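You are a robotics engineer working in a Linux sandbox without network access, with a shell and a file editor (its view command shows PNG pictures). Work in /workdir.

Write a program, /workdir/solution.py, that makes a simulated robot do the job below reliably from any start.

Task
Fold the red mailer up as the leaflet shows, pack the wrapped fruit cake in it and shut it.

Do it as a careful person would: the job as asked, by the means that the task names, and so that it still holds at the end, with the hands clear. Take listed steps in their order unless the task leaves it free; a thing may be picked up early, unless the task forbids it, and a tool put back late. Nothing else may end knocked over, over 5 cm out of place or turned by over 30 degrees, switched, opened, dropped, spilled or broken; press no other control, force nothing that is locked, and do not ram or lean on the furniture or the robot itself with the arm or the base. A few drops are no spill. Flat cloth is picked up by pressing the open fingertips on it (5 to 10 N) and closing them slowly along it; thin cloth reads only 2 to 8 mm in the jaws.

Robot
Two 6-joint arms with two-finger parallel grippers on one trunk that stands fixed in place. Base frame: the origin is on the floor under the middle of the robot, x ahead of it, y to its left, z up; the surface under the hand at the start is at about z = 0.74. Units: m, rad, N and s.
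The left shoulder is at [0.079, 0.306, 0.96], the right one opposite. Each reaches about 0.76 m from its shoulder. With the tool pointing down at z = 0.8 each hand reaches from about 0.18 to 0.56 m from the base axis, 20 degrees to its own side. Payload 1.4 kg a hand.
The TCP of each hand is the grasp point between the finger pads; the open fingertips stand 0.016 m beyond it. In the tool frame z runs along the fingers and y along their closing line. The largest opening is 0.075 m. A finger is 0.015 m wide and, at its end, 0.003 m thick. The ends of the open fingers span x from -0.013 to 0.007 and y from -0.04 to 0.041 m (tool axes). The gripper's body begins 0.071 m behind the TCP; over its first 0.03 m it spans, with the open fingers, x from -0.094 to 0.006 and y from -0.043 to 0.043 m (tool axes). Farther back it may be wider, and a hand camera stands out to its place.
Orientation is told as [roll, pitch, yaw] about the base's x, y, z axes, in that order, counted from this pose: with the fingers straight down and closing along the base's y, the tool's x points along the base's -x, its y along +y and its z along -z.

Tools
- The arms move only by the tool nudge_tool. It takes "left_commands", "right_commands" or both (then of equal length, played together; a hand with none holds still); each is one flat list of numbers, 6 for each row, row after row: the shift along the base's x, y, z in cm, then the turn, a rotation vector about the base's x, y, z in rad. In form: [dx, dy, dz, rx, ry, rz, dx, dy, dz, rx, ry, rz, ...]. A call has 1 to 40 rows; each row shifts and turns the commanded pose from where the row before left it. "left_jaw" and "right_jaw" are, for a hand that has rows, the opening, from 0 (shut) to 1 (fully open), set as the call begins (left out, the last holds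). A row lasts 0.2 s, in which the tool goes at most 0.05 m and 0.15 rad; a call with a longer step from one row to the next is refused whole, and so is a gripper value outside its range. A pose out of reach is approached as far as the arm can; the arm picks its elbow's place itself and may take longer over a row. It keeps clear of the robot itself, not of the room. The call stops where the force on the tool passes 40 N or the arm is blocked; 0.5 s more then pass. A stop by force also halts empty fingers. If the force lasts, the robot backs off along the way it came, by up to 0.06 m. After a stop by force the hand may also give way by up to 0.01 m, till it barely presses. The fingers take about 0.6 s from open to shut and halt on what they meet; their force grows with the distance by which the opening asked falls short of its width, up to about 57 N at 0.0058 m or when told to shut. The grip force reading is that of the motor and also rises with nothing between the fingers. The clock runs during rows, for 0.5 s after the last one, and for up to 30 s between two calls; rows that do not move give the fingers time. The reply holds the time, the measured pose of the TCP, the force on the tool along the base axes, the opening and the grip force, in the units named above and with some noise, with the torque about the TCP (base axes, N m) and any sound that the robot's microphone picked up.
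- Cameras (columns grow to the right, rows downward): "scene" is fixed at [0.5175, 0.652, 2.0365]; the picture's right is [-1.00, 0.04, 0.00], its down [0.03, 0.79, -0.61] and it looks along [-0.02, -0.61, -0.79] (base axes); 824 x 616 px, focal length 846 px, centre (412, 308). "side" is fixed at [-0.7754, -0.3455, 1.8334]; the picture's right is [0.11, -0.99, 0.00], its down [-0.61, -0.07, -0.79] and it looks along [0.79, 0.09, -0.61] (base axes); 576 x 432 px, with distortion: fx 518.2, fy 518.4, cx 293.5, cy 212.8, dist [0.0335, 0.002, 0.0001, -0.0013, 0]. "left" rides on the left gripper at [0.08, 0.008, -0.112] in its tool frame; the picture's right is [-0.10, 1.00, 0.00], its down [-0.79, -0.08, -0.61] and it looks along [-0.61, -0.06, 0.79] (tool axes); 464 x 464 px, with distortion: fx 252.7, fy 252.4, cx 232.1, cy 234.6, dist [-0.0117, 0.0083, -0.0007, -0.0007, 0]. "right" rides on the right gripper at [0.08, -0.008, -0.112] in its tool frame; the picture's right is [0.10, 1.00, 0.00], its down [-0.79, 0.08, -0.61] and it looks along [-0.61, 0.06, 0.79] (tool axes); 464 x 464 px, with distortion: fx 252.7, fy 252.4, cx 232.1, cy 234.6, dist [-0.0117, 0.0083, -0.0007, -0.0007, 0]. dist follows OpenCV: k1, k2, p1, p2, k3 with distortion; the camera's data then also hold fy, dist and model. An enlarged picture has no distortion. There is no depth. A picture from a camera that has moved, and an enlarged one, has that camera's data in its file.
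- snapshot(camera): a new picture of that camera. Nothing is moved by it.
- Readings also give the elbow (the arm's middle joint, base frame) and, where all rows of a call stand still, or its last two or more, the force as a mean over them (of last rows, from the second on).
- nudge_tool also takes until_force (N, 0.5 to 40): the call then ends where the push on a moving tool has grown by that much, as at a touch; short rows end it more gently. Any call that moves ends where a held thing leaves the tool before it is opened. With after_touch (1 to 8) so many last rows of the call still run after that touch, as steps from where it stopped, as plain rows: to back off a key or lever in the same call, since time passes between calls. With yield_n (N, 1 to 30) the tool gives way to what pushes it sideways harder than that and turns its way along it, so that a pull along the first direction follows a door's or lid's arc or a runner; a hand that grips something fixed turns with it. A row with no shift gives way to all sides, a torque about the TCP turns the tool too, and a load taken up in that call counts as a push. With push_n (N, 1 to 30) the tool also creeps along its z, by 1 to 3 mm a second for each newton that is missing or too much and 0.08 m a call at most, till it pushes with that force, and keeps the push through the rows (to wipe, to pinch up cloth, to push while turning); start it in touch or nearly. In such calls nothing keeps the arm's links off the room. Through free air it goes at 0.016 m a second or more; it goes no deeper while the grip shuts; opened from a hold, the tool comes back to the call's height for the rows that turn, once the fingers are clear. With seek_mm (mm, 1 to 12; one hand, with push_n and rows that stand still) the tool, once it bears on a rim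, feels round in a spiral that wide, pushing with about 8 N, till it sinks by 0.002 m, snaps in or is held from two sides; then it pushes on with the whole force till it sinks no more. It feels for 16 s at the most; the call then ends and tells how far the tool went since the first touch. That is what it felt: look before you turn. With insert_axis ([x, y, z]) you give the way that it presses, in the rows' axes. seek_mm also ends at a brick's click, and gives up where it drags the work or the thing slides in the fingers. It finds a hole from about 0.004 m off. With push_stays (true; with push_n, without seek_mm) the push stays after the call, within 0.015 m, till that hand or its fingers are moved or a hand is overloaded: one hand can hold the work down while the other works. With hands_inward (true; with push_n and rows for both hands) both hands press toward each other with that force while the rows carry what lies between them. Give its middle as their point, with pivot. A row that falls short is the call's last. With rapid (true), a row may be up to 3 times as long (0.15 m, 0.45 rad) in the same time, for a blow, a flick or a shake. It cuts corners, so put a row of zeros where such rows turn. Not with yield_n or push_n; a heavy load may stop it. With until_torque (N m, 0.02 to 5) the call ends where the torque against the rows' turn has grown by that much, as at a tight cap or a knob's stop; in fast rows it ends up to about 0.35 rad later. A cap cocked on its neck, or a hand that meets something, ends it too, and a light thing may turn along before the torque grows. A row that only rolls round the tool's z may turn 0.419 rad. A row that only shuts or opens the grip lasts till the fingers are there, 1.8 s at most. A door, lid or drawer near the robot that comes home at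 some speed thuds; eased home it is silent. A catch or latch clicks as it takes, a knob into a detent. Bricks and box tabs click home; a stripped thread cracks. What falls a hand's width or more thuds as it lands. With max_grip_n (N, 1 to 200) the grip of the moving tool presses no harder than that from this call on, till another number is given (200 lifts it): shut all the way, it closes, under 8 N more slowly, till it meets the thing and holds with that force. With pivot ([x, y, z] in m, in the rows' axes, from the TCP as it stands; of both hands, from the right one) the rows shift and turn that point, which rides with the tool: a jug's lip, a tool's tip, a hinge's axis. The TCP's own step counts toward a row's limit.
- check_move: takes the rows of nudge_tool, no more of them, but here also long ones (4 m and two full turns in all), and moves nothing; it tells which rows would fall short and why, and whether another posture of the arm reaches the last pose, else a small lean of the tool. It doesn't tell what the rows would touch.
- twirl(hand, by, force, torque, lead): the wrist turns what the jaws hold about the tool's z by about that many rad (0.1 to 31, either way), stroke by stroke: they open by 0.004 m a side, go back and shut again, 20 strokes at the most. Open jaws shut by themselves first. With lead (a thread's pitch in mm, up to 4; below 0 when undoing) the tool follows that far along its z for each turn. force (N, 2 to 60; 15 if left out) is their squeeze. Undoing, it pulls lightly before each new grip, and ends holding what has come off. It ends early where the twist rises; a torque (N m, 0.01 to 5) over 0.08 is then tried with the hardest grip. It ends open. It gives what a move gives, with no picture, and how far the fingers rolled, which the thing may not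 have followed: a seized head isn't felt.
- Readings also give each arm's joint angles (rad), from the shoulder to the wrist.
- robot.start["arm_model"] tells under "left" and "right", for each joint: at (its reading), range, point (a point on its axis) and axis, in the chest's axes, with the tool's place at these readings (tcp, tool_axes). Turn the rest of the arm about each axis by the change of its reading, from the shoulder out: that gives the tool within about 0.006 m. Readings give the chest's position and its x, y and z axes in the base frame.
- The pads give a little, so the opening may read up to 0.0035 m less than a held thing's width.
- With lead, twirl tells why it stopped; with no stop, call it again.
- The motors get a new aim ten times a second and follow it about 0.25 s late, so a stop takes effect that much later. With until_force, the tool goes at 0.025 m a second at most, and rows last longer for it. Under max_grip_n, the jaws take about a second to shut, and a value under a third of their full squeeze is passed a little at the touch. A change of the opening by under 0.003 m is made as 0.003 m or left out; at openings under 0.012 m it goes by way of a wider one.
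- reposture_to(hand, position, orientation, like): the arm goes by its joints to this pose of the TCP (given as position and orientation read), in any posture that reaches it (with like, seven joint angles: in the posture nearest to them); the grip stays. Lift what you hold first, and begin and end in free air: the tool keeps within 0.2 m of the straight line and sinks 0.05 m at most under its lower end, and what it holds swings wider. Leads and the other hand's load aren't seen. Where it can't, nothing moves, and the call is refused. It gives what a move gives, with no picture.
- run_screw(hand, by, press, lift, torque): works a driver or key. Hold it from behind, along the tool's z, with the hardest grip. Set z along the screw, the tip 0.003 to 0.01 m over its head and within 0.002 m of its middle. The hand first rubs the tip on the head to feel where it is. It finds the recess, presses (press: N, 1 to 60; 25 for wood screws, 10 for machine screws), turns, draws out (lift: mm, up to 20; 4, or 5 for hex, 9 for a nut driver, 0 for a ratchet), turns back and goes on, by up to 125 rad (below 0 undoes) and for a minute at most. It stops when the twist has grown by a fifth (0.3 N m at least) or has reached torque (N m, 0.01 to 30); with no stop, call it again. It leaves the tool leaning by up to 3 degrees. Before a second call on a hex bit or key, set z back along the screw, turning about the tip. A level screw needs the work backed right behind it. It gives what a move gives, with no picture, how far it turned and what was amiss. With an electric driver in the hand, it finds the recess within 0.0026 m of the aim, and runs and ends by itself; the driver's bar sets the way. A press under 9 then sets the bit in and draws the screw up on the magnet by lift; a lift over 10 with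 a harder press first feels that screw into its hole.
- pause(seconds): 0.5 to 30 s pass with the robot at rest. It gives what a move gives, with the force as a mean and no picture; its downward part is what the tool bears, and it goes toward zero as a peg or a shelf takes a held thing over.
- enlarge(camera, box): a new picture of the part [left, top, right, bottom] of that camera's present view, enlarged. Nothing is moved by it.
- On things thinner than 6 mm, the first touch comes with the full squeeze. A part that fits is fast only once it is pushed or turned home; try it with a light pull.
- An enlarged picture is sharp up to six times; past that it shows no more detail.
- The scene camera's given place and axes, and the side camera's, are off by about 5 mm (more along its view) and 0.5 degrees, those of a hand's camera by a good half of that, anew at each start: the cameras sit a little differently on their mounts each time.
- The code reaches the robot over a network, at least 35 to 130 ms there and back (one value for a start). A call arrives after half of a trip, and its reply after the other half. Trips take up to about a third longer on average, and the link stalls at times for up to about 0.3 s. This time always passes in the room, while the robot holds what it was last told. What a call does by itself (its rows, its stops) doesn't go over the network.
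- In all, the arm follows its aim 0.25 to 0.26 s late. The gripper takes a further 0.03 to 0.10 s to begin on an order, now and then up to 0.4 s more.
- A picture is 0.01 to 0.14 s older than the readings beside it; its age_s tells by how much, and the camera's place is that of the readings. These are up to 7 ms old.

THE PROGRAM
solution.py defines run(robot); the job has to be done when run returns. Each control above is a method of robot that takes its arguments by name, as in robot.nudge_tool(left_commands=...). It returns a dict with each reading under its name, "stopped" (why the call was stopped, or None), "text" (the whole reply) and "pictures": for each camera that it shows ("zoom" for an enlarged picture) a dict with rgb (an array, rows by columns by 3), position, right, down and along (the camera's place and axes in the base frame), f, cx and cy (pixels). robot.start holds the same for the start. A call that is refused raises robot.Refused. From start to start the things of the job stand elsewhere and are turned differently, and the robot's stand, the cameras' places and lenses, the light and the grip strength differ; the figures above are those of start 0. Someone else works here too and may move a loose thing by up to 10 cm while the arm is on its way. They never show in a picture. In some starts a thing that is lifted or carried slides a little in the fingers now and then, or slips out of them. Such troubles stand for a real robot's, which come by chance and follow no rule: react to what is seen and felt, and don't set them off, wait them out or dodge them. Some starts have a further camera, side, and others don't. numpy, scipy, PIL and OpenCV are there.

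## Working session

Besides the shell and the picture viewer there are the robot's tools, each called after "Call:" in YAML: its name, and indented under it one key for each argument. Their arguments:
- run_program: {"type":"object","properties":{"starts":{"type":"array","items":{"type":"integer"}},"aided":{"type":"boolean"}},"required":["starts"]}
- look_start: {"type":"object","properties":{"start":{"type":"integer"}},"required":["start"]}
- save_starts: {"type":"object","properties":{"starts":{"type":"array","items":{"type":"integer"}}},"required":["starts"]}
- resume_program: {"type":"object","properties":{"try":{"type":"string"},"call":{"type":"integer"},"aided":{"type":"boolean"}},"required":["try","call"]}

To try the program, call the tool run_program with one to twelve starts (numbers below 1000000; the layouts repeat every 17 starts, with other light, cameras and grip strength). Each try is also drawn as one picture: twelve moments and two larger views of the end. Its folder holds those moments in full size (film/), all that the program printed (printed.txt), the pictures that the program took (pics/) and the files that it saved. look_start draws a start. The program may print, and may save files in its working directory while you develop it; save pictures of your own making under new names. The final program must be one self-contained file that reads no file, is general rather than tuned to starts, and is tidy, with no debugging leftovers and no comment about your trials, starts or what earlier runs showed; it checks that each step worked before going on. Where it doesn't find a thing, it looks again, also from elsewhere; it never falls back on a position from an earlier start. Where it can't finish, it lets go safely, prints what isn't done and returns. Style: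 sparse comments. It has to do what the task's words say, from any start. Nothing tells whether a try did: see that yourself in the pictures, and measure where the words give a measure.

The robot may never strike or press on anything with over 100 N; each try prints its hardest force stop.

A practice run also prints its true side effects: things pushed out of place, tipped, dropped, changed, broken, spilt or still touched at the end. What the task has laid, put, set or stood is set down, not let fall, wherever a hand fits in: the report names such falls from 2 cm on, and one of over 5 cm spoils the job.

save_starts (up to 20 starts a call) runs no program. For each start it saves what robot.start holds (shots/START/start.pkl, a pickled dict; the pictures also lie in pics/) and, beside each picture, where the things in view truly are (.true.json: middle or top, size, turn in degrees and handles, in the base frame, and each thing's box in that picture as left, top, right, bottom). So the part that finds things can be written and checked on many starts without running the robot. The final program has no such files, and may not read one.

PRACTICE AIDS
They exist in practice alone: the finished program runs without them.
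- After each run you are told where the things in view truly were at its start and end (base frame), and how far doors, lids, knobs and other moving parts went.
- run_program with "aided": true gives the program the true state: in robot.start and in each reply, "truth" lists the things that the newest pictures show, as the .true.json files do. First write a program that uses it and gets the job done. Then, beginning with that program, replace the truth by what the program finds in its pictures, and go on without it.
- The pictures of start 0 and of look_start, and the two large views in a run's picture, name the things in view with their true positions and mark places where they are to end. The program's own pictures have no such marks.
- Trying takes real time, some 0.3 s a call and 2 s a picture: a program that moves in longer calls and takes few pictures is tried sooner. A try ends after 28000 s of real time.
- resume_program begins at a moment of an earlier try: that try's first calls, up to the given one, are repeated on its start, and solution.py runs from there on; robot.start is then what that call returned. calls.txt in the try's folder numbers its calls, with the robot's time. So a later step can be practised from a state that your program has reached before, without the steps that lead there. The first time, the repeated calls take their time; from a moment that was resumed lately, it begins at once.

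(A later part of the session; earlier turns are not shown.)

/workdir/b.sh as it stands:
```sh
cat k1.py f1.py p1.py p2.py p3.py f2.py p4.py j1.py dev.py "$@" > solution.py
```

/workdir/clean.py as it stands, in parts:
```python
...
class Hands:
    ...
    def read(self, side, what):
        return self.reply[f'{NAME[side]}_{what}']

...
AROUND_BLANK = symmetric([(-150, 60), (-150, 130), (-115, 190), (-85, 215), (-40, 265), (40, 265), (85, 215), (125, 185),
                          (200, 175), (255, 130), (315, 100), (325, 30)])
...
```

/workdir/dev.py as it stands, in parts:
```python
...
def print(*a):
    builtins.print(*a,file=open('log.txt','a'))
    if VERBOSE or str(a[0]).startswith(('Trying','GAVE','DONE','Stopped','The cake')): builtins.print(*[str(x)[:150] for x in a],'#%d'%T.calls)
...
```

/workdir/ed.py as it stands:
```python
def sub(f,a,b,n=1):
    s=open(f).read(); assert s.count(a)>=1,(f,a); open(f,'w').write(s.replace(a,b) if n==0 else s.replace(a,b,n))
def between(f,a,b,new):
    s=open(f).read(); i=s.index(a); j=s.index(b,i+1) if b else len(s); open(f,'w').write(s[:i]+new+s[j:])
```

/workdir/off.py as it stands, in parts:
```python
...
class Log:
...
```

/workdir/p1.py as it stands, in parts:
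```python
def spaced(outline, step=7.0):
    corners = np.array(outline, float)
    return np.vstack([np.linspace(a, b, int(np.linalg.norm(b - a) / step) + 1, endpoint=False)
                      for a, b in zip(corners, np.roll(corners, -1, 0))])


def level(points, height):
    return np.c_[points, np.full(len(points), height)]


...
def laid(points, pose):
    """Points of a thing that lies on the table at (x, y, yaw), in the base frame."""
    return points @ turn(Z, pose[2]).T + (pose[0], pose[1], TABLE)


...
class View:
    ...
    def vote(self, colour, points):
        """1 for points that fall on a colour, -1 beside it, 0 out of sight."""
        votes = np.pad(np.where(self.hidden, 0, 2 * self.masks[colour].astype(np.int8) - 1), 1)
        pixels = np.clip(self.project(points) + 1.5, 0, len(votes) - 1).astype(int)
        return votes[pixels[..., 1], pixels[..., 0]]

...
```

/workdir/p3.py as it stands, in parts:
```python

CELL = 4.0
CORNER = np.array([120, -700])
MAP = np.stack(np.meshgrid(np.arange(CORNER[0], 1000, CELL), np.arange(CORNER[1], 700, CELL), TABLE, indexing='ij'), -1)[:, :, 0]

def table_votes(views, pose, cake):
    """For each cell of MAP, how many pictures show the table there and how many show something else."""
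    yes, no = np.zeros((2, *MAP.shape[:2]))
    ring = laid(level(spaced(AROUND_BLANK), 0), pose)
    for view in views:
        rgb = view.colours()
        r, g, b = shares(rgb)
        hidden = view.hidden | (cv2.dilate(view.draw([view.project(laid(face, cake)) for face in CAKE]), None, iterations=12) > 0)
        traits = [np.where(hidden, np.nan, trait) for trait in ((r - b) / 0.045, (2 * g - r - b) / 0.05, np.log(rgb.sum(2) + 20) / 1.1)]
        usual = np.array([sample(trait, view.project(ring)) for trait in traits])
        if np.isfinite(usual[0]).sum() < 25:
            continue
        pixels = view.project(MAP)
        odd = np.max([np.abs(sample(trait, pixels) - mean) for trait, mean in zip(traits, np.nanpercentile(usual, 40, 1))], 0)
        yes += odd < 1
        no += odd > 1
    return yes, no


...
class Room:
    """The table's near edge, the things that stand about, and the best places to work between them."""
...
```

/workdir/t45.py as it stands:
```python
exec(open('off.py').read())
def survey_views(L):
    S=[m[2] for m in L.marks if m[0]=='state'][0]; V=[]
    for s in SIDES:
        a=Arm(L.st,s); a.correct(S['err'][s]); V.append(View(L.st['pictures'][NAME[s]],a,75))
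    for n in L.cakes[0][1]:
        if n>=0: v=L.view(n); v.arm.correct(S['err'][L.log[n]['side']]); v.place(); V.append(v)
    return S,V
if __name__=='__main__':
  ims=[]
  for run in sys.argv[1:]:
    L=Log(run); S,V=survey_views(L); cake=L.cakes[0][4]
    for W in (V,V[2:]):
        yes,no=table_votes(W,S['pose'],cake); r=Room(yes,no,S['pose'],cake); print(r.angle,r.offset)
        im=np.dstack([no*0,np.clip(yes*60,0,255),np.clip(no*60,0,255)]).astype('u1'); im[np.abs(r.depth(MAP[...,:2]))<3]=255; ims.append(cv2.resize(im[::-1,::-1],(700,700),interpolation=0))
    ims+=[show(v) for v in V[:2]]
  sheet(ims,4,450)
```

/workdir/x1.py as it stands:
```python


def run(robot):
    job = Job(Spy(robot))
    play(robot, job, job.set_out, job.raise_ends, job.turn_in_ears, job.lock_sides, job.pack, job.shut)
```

```bash
cd /workdir && cat off.py t38.py; ls runs | tail -50; grep -n "def map_room" -A8 dev.py; cat dev.py
```

```text
import pickle,time,sys,glob,copy
for f in 'k1 f1 p1 p2 p3 f2 p4'.split(): exec(open(f+'.py').read())
np.set_printoptions(precision=1,suppress=True,linewidth=200)
def sn(k): return k[:2] if isinstance(k,str) else 'RL'[k[1]>0]+(k[0][0]+'e' if 'ear' in k[0] else k[0][0])
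class Log:
    def __init__(s,run):
        s.st,s.log,s.marks=pickle.load(open(glob.glob(f'runs/{run}*/log.pkl')[0],'rb')); s.looks=[m for m in s.marks if m[0]=='mailer']; s.cakes=[m for m in s.marks if m[0]=='cake']
    def view(s,n):
        l=s.log[n]; a=Arm(s.st,l['side']); a.correct(l['err']); return View(dict(l['pic'],rgb=cv2.imdecode(l['pic']['rgb'],1)),a,l['w'])
    def truth(s,n,what='box'):
        l=s.log[n]; a,b=l['gauge']; p=l[what]
        return np.r_[b[:2]+turn(Z,b[2]-a[2])[:2,:2]@(p-a)[:2],p[2]+b[2]-a[2]],{k:l['ang'].get(k,0) for k in PANELS}
def faces_at(pose,ang): return [laid(f,pose) for f in mailer_faces(ang)]
def show(v,faces=None,crop=False,r=2):
    im=np.clip(v.colours()[...,::-1],0,255).astype('u1').copy(); im[v.hidden]=im[v.hidden]*0.6+(90,0,0)
    if faces is not None:
        P=v.project(np.vstack(faces)[v.contour(faces)])
        for p in P: cv2.circle(im,(int(p[0]*4),int(p[1]*4)),r*4,(0,255,0),-1,cv2.LINE_AA,2)
        if crop:
            c=np.clip(P,0,927); m=(c.min(0)+c.max(0))/2; h=min(464,int(np.ptp(c,axis=0).max()/2+20)); m=np.clip(m,h,928-h).astype(int); im=im[m[1]-h:m[1]+h,m[0]-h:m[0]+h]
    return im
def sheet(ims,cols=4,w=380):
    ims=[cv2.resize(i,(w,int(w*i.shape[0]/i.shape[1])),interpolation=cv2.INTER_AREA) for i in ims]
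    while len(ims)%cols: ims.append(ims[0]*0)
    cv2.imwrite('v/m.png',np.vstack([np.hstack(ims[k:k+cols]) for k in range(0,len(ims),cols)]))
exec(open('off.py').read())
ims=[]
for run in sys.argv[1:]:
    L=Log(run); S=[m[2] for m in L.marks if m[0]=='state'][0]; ns=[n for n in L.cakes[0][1] if n>=0]; V=[]
    for n in ns:
        v=L.view(n); v.arm.correct(S['err'][L.log[n]['side']]); v.place(); V.append(v)
    cake=L.cakes[0][4]; r=Room(*table_votes(V,S['pose'],cake),S['pose'],cake); F=r.clear(MAP[...,:2])
    need=r.needed(S['pose'],{k:r.goals[k] for k in ('edge','flat')}); lat=r.needed(r.home,{'work':r.home})
    sh={s:Arm(L.st,s).points[0] for s in SIDES}
    im=np.zeros((*F.shape,3),'u1')+200; im[lat(MAP[...,:2])<0]=(200,230,170); im[need(MAP[...,:2])<0]=(160,160,250); im[F<0]=60; im[r.depth(MAP[...,:2])<0]//=2
    im=cv2.resize(im,None,fx=2,fy=2,interpolation=0)
    def poly(P,c): cv2.polylines(im,[np.int32((P-CORNER)[:,::-1]/2)],True,c,1)
    poly(placed(CAKE_OUTLINE,cake)[0],(0,0,0)); s,g=r.parking(cake,need,lat,sh); poly(placed(CAKE_OUTLINE,g)[0],(0,120,0)); print(run,s,g,r.home,r.angle,'%.0f'%r.offset)
    ims.append(im[::-1,::-1])
sheet(ims,4,400)
077_start0
077_start1
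077_start11
077_start12
077_start13
077_start3
077_start4
077_start7
077_start8
077_start9
078_start0
078_start11
078_start12
078_start13
078_start4
078_start7
079_start1
079_start10
079_start3
079_start6
079_start8
079_start9
080_start15
080_start16
080_start18
080_start20
080_start24
080_start28
081_start103
081_start120
081_start35
081_start52
081_start69
081_start86
082_start19
082_start21
082_start22
082_start29
082_start30
082_start31
083_start30
083_start31
083_start4
083_start5
084_start23
084_start25
084_start37
084_start38
084_start39
084_start48
81:    def map_room(s):
82-        _Job.map_room(s); r=s.room; print('room',r.angle,'%.0f'%r.offset,*map(f0,r.goals.values()))
83-    def try_to(s,action,*a,**k):
84-        print('>',action.__name__,*[x for x in a if isinstance(x,int)],'#%d'%T.calls,'t%.0f'%s.rig.reply['t']); s.save()
85-        if STOP(s,action): raise SystemExit
86-        _Job.try_to(s,action,*a,**k)
87-    def save(s):
88-        T.marks.append(('state',T.calls,dict(pose=s.pose,cake=s.cake,angles=dict(s.rig.angles),packed=s.packed,gauge=T.gauge,err={k:a.errors for k,a in s.rig.arms.items()},sent=dict(s.rig.sent),room={k:getattr(s.room,k) for k in ('angle','offset','edge','home','goals')},field=np.float16(s.room.clear(MAP[...,:2])),truth=(T.box,T.cake,dict(T.ang)),extra={k:v for k,v in s.__dict__.items() if k not in('rig','eyes','room','views')})))
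89-def dump(robot):


import pickle, os, time, builtins
VERBOSE=False
def print(*a):
    builtins.print(*a,file=open('log.txt','a'))
    if VERBOSE or str(a[0]).startswith(('Trying','GAVE','DONE','Stopped','The cake')): builtins.print(*[str(x)[:150] for x in a],'#%d'%T.calls)
TN={'front wall':'front','back wall':'back','lid':'lid','tuck flap':'flap'}
for _s in SIDES:
    for _a,_b in (('front ear','front ear'),('back ear','back ear'),('outer wall','outer'),('wall top','rim'),('inner wall','inner'),('lid wing','wing')): TN[NAME[_s]+' '+_a]=(_b,_s)
def sn(k): return k[:2] if isinstance(k,str) else 'RL'[k[1]>0]+(k[0][0]+'e' if 'ear' in k[0] else k[0][0])
def f1(v): return '['+' '.join('%.1f'%x for x in v)+']'
def f0(v): return '['+' '.join('%d'%round(x) for x in v)+']'
class T:
    start=None; ang={}; shown={}; box=None; cake=None; gauge=None; log=[]; marks=[]; calls=0; tilt=0; ctilt=0; cz=0
def note(reply):
    for t in reply.get('truth',[]):
        if t['name']=='red mailer': T.box=np.r_[np.array(t['centre'][:2])*1000,t['yaw']+90]; T.tilt=t['tilt']
        elif 'cake' in t['name']: T.cake=np.r_[np.array(t['centre'][:2])*1000,t['yaw']]; T.ctilt=t['tilt']; T.cz=t['centre'][2]*1000-740
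        elif t['name'][11:] in TN: T.ang[TN[t['name'][11:]]]=t['now']
def mine(p):
    a,b=T.gauge; return np.r_[b[:2]+turn(Z,b[2]-a[2])[:2,:2]@(p-a)[:2],p[2]+b[2]-a[2]]
def wrap(d,m=360): return np.r_[d[:2],(d[2]+m/2)%m-m/2]
class Spy:
    def __init__(s,robot): s.r=robot; s.start=robot.start; s.Refused=robot.Refused; note(s.start)
    def __getattr__(s,name):
        def call(**k):
            r=getattr(s.r,name)(**k); T.calls+=1; note(r); return r
        return call
_Hands=Hands
class Hands(_Hands):
    def move(s,paths,tag=None,**k):
        try: _Hands.move(s,paths,**k)
        except Trouble as e:
            s.say('TROUBLE %s %s'%(tag,e),paths); raise
        if tag: s.say(tag,paths)
        elif s.extra(): print('  ',s.extra())
    def extra(s):
        return ''.join(' <'+l[:150]+'>' for l in s.reply['text'].split('\n') if l and not l.startswith(('t:','left_','right_','left joints','right joints','chest','stops so','stopped')))
    def say(s,tag,hs=()):
        o='   '+tag
        for h in hs: o+=' %s%s e%s F%s w%.1f'%(NAME[h][0],f0(s.tip(h)[0]),f0(s.tip(h)[0]-s.aim[h][0]),f0(s.axes.T@s.reply.get(NAME[h]+'_mean force',s.read(h,'ft_force'))),s.opening(h))
        for h in SIDES:
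            F=s.axes.T@s.read(h,'ft_force')
            if h not in hs and np.linalg.norm(F)>27: o+=' (%s F%s)'%(NAME[h][0],f0(F))
        if T.gauge is not None and T.box is not None:
            for nm,p,tl in (('box',T.box,T.tilt),('cake',T.cake,T.ctilt)):
                if np.abs(p-T.shown.get(nm,0)).max()>1.5 or abs(tl-T.shown.get(nm+'t',0))>1:
                    q=mine(p); o+=' %s%s/%d'%(nm,f0(wrap(np.r_[(s.axes.T@(np.r_[q[:2],740]-s.origin))[:2],q[2]-np.degrees(rotvec(s.axes)[2])])),tl); T.shown[nm]=p; T.shown[nm+'t']=tl
        for k,v in T.ang.items():
            if abs(v-T.shown.get(k,0))>1.5: o+=' %s=%d'%(sn(k),round(v)); T.shown[k]=v
        print(o+s.extra())
_Eyes=Eyes
class Eyes(_Eyes):
    def view(s,side):
        pic=s.robot.snapshot(camera=NAME[side])['pictures'][NAME[side]]; H=s.rig
        T.log.append(dict(side=side,pic=dict(pic,rgb=cv2.imencode('.png',pic['rgb'],[cv2.IMWRITE_PNG_COMPRESSION,1])[1]),w=H.opening(side),err=H.arms[side].errors.copy(),box=T.box,cake=T.cake,ang=dict(T.ang),gauge=T.gauge,call=T.calls,ctilt=T.ctilt))
        v=View(pic,H.arms[side],H.opening(side)); v.n=len(T.log)-1; return v
    def sight(s,views):
        n=_Eyes.sight(s,views); T.gauge=None if T.box is None else (T.box,s.poses[-1])
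        print('cal %d/%d'%(n,len(views)),*map(f1,s.poses),'true',T.box,'rms %.2f'%np.sqrt(np.mean(calibrate.left**2))); return n
_find_mailer=find_mailer
def find_mailer(views,pose,angles,outcome,*more):
    t=time.time(); bad,p,a=_find_mailer(views,pose,angles,outcome,*more); T.marks.append(('mailer',[v.n for v in views],pose,dict(angles),outcome,p,a))
    o='look #%d bad %.3f %s'%(T.calls,bad,f0(p))
    if T.gauge is None: print(o,*['%s=%d'%(sn(k),round(a[k])) for k in a if k in outcome or abs(a[k]-angles[k])>3]); return bad,p,a
    e=wrap(p-mine(T.box)); print(o,'err',f1(e),*['%s=%d(%d)'%(sn(k),round(a[k]),round(T.ang.get(k,0))) for k in a if k in outcome or abs(a[k]-T.ang.get(k,0))>5])
    if CHEAT:
        a={k:(T.ang[k] if abs(a[k]-T.ang[k])>3 else a[k]) for k in a}
        if np.abs(e).max()>5: p=p-e; print('   (true pose used)')
        bad=0
    return bad,p,a
_find_cake=find_cake
def find_cake(views,centre,reach):
    p=_find_cake(views,centre,reach); T.marks.append(('cake',[getattr(v,'n',-1) for v in views],centre,reach,p))
    print('   cake',None if p is None else f0(p)+(f1(wrap(p-mine(T.cake),180)) if T.gauge else ''))
    if CHEAT and T.gauge and len(views)==1 and (p is None or np.abs(wrap(p-mine(T.cake),180)).max()>6): p=mine(T.cake); print('   (true cake used)')
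    return p
_Job=Job
class Job(_Job):
    def map_room(s):
        _Job.map_room(s); r=s.room; print('room',r.angle,'%.0f'%r.offset,*map(f0,r.goals.values()))
    def try_to(s,action,*a,**k):
        print('>',action.__name__,*[x for x in a if isinstance(x,int)],'#%d'%T.calls,'t%.0f'%s.rig.reply['t']); s.save()
        if STOP(s,action): raise SystemExit
        _Job.try_to(s,action,*a,**k)
    def save(s):
        T.marks.append(('state',T.calls,dict(pose=s.pose,cake=s.cake,angles=dict(s.rig.angles),packed=s.packed,gauge=T.gauge,err={k:a.errors for k,a in s.rig.arms.items()},sent=dict(s.rig.sent),room={k:getattr(s.room,k) for k in ('angle','offset','edge','home','goals')},field=np.float16(s.room.clear(MAP[...,:2])),truth=(T.box,T.cake,dict(T.ang)),extra={k:v for k,v in s.__dict__.items() if k not in('rig','eyes','room','views')})))
def dump(robot):
    st=T.start or dict(robot.start)
    import resource; print('memory',resource.getrusage(0).ru_maxrss//1000)
    pickle.dump((st,T.log,T.marks),open('log.pkl','wb'))
CHEAT=False
STOP=lambda job,action: False
def resumed(robot,run,call):
    import glob
    st,_,marks=pickle.load(open(glob.glob(f'/workdir/runs/{run}*/log.pkl')[0],'rb')); S=[m[2] for m in marks if m[0]=='state' and m[1]==call][-1]
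    T.start=st; T.calls=call; T.gauge=S['gauge']; job=Job.__new__(Job); spy=Spy(robot)
    if 'truth' in S: T.box,T.cake,T.ang=S['truth']; T.shown=dict(T.ang); note(robot.start)
    rig=job.rig=Hands.__new__(Hands); rig.robot=spy; rig.reply=robot.start; rig.clicks=0; rig.angles=dict(S['angles']); rig.arms={s:Arm(st,s) for s in SIDES}
    for s in SIDES: rig.arms[s].correct(S['err'][s])
    job.eyes=Eyes(spy,rig); job.__dict__.update(S.get('extra',{})); job.pose,job.cake,job.packed=S['pose'],S['cake'],S['packed']
    r=job.room=Room.__new__(Room); r.__dict__.update(S['room']); F=np.float32(S.get('field',np.full(MAP.shape[:2],200.)))
    r.clear=lambda points: ndimage.map_coordinates(F,np.moveaxis(points-CORNER,-1,0)/CELL,order=1,mode='nearest')
    r.costs={'edge':r.edge_cost,'flat':r.work_cost,'work':r.work_cost}; r.goals['flat']=r.home; r.near=LEFT if r.home[1]>-30 else RIGHT
    rig.origin,rig.axes=np.r_[job.pose[:2],TABLE],turn(Z,job.pose[2]); rig.sent=dict(S['sent']); rig.rests=dict.fromkeys(SIDES,20)
    rig.aim={}
    for s in SIDES:
        tcp,R=rig.sent[s]; tip,R=rig.arms[s].pose(rig.arms[s].posture(tcp+TIP*R[:,2],R)); rig.aim[s]=(rig.axes.T@(tip-rig.origin),rig.axes.T@R,np.zeros(6))
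    return job
def play(robot,job,*parts):
    try:
        for part in parts: part()
        print('DONE')
    except Trouble as e: print('GAVE UP',e)
    except SystemExit: pass
    except Exception:
        import traceback; print('GAVE UP crash',traceback.format_exc().split('\n')[-2]); print(traceback.format_exc())
    finally:
        try: job.save()
        except Exception: pass
        dump(robot)
def st(M,s):
    a=T.ang; print('      grip %.0f  %.1f %.1f %.1f'%(M.read(s,'grasp_force'),*(a.get((k,s),0) for k in ('outer','rim','inner'))),'tab',f1(on(('inner',s),(32,s*242,1.5),a)))
```

```bash
cd /workdir && python3 - <<'E'
from ed import *
sub('p3.py',"if np.isfinite(usual[0]).sum() < 25:","if np.isfinite(usual[0]).mean() < RING:")
sub('p3.py',"CELL = 4.0\n","CELL = 4.0\nRING = 0.3\n")
E
cat > t46.py <<'E'
exec(open('t45.py').read().split("if __name__")[0])
for run in sys.argv[1:]:
    try: L=Log(run); S,V=survey_views(L); cake=L.cakes[0][4]
    except Exception as e: print(run,'skip',repr(e)[:40]); continue
    ring=laid(level(spaced(AROUND_BLANK),0),S['pose'])
    o=[]
    for RING in (0.11,0.3):
        r=Room(*table_votes(V,S['pose'],cake),S['pose'],cake); o+=[r.angle,round(r.offset),r.home]
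    print(run,*o,np.array([100*(v.vote('mailer',ring)!=0).mean() for v in V]).astype(int),flush=True)
E
time python3 t46.py $(ls runs | grep -E '^08[0134]|^07[89]')
```

```text
078_start0 -45.0 202 [395. -60.   0.] -45.0 202 [395. -60.   0.] [20 59 10 64 56 46 71 55 66 57 70 81 69 67]
078_start11 -1.5 308 [392. -15.   0.] -2.0 311 [392. -18.   0.] [27 54 12 68 51 48 71 61 66 54 69 82 68 68]
078_start12 -45.0 152 [434.  51.   4.] -45.0 153 [434.  51.   4.] [55 48 26 50 52 37 66 60 60 63 78 61 68]
078_start13 -41.5 111 [392.   9.   0.] -41.5 112 [392.   9.   0.] [ 8 29 27 61 51 40 73 67 57 68 65 74 63 65]
078_start4 -45.0 254 [ 416. -108.    2.] -45.0 254 [ 416. -108.    2.] [ 9 57  0 57 41 40 67 47 48 46 64 74 59 66]
078_start7 -45.0 94 [392. -24.   0.] -45.0 94 [392. -24.   0.] [23 51  8 46 36 25 55 47 36 36 46 55 43 61]
079_start1 -46.0 217 [401. -81.   0.] -46.0 217 [401. -81.   0.] [ 1 56  0 45 34 29 65 42 44 44 49 67 54 57]
079_start10 -46.5 200 [398. -63.   0.] -46.5 201 [398. -63.   0.] [32 60 16 56 46 41 63 52 50 49 66 78 56 68]
079_start3 -42.5 206 [404. -39.   2.] -42.5 206 [404. -39.   2.] [18 43  0 42 36 17 60 42 44 43 54 70 48 70]
079_start6 -46.5 152 [392.  -6.   0.] -46.5 152 [392.  -6.   0.] [ 0 34  4 50 40 36 62 53 43 45 64 75 58 66]
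079_start8 -45.5 154 [392.   0.   0.] -45.5 154 [392.   0.   0.] [ 0 55  0 50 34 33 61 44 41 37 60 63 50 65]
079_start9 -45.5 196 [395. -54.   0.] -45.5 196 [395. -54.   0.] [ 0 62  0 55 37 39 63 42 48 44 61 73 60 66]
080_start15 -45.0 99 [392.  33.   0.] -45.0 101 [392.  33.   0.] [13 18 24 67 55 45 69 65 60 71 67 85 68 69]
080_start16 -44.0 103 [392.   0.   0.] -44.0 103 [392.   0.   0.] [39 51  3 40 36 19 40 30 34 27 57 64 39 69]
080_start18 -46.5 214 [401. -78.   0.] -46.5 214 [401. -78.   0.] [ 8 55  0 42 31 27 63 40 43 37 39 58 35 50]
080_start20 -42.5 209 [404. -42.   2.] -42.5 209 [395. -48.  -4.] [24 58  0 43 36 16 59 45 43 41 55 70 50 71]
080_start24 -45.0 98 [392. -18.   0.] -45.0 95 [392. -18.   0.] [20 43 10 42 36 21 51 38 36 24 51 62 43 65]
080_start28 -2.0 311 [392. -15.   0.] -2.0 311 [392. -18.   0.] [ 0 51 11 67 51 48 71 61 66 59 68 82 68 68]
081_start103 skip IndexError('list index out of range')
081_start120 skip IndexError('list index out of range')
081_start35 skip IndexError('list index out of range')
081_start52 skip IndexError('list index out of range')
081_start69 skip IndexError('list index out of range')
081_start86 skip IndexError('list index out of range')
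083_start30 -41.5 113 [392.   6.   0.] -41.5 114 [392.   6.   0.] [ 9 11 27 59 50 39 72 67 56 66 64 81 70 69]
083_start31 -45.0 140 [431.  69.   2.] -45.0 140 [431.  69.   2.] [39 44 30 51 49 43 66 58 51 56 68 75 61 68]
083_start4 -45.0 253 [ 416. -108.    2.] -45.0 253 [ 416. -108.    2.] [ 9 57  0 57 40 40 67 47 47 46 64 74 60 66]
083_start5 -42.5 203 [392. -48.   0.] -42.5 203 [392. -48.   0.] [ 9 54  0 41 31 20 58 39 40 35 55 74 50 64]
084_start23 -46.5 153 [392.  -6.   0.] -46.5 153 [392.  -6.   0.] [29 40  6 52 41 36 63 54 43 46 65 78 61 67]
084_start25 -45.5 154 [392.   0.   0.] -45.5 154 [392.   0.   0.] [ 8 55  0 51 34 32 59 43 39 36 58 72 48 64]
084_start37 -42.5 207 [401. -42.   2.] -42.5 207 [401. -42.   2.] [19 57  0 42 36 15 59 45 42 40 55 74 55 72]
084_start38 -45.5 251 [ 416. -108.    2.] -45.5 251 [ 416. -108.    2.] [15 42  0 56 37 38 66 45 46 46 62 68 55 62]
084_start39 -43.0 202 [395. -45.   0.] -43.0 202 [392. -48.   0.] [ 9 55  0 41 31 20 59 38 39 39 55 72 51 64]
084_start48 0.0 184 [368.  72.  26.] -45.0 138 [425.  66.   4.] [11 48 30 51 49 42 66 58 49 57 67 80 67 67]
real	1m44.242s
user	1m39.073s
sys	0m5.929s
```

```bash
cd /workdir && python3 - <<'E'
from ed import *
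sub('p3.py',"mean() < RING:","mean() < 0.3:")
sub('p3.py',"RING = 0.3\n","")
E
cat t36.py; (timeout 500 python3 t36.py 0 | tail -15) ; sh b.sh x1.py; python3 -c "compile(open('solution.py').read(),'s','exec')"
```

```text
exec(open('off.py').read())
H=[];F=[]
for r in sorted(glob.glob('runs/07[6-9]_*/log.pkl'))[int(sys.argv[1])::2]:
    st,log,marks=pickle.load(open(r,'rb')); L=Log.__new__(Log); L.st,L.log,L.marks=st,log,marks; seen=set(); o=[]
    for m in marks:
        if m[0]!='cake' or min(m[1])<0 or log[m[1][0]]['gauge'] is None: continue
        t=L.truth(m[1][0],'cake')[0]; key=(len(m[1]),log[m[1][0]]['side'],tuple(np.round(t/6)),tuple(m[3]))
        if (key in seen and len(m[1])>1) or len(o)>13 or (np.abs(t-m[2])[:2]>np.array(m[3])+10).any(): continue
        seen.add(key)
        p=find_cake([L.view(n) for n in m[1]],m[2],m[3])
        if p is None: o.append('%d:-(%d)'%(len(m[1]),m[1][0])+('' if m[4] is None else '!')); continue
        e=np.r_[(np.r_[(p-t)[:2],0]@turn(Z,t[2]))[:2],((p-t)[2]+90)%180-90]; (H if len(m[1])==1 else F).append(e)
        o.append('%d:%.0f/%.0f/%.0f'%(len(m[1]),*np.abs(e)))
    print(r[5:16].ljust(12),*o)
print('hover',np.sqrt(np.mean(np.square(H),0)),'far',np.sqrt(np.mean(np.square(F),0)))
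076_start0/  1:6/0/0 4:3/5/0
076_start12  2:4/3/0 4:5/4/0 2:5/0/1 4:5/1/1 1:0/3/1 1:0/3/1 1:1/2/1 1:1/3/1 1:0/3/1 1:0/3/1 1:0/3/1 1:0/3/1 1:1/2/1 1:0/3/1
076_start5/  2:-(14) 4:11/7/0 7:6/5/0 4:4/14/0 2:-(31) 4:9/1/0 7:7/2/0 4:3/12/1 1:4/4/0 1:4/1/0 4:10/11/1 4:3/9/1 1:2/2/1 2:1/5/0
077_start11  1:4/2/1 6:7/2/5
077_start4/  1:2/5/0 1:1/6/0 2:0/1/0 6:0/1/0 1:4/0/0
078_start0/  1:1/1/0 6:2/4/1 6:0/5/0 1:2/1/0 1:3/2/0 6:0/0/1
078_start12  1:1/5/0 1:3/6/0 2:2/0/0 6:2/0/0 1:1/3/0 1:1/2/0 2:1/2/0 6:1/1/0 1:1/5/0 1:2/5/0 2:2/0/0 6:1/0/0 1:5/2/0 1:3/4/0
078_start4/  1:1/5/0 1:1/5/0 2:1/0/0 6:1/0/0 1:3/1/0 6:1/1/0 1:3/2/0 6:2/2/0 6:1/4/0 1:5/0/0 1:5/1/0 6:0/1/0
079_start1/  1:1/0/0 6:5/9/1 6:0/5/0 1:7/2/0 2:1/1/1 1:6/1/0 1:6/1/0 4:0/3/0 1:6/0/0 1:6/1/0 1:5/1/0 6:1/2/0 1:6/1/0
079_start3/  1:4/0/0 1:4/2/0 6:6/4/0 1:4/1/0 1:3/2/0 6:4/3/1 1:10/4/0 1:9/7/0 6:2/1/0 1:5/2/0 1:6/4/0 2:3/1/0 6:3/2/1 6:1/4/0
079_start8/  1:0/1/0 6:2/3/1 6:1/1/1 1:0/2/1 6:2/0/1
hover [3.9 3.  0.4] far [3.9 4.5 1. ]
```

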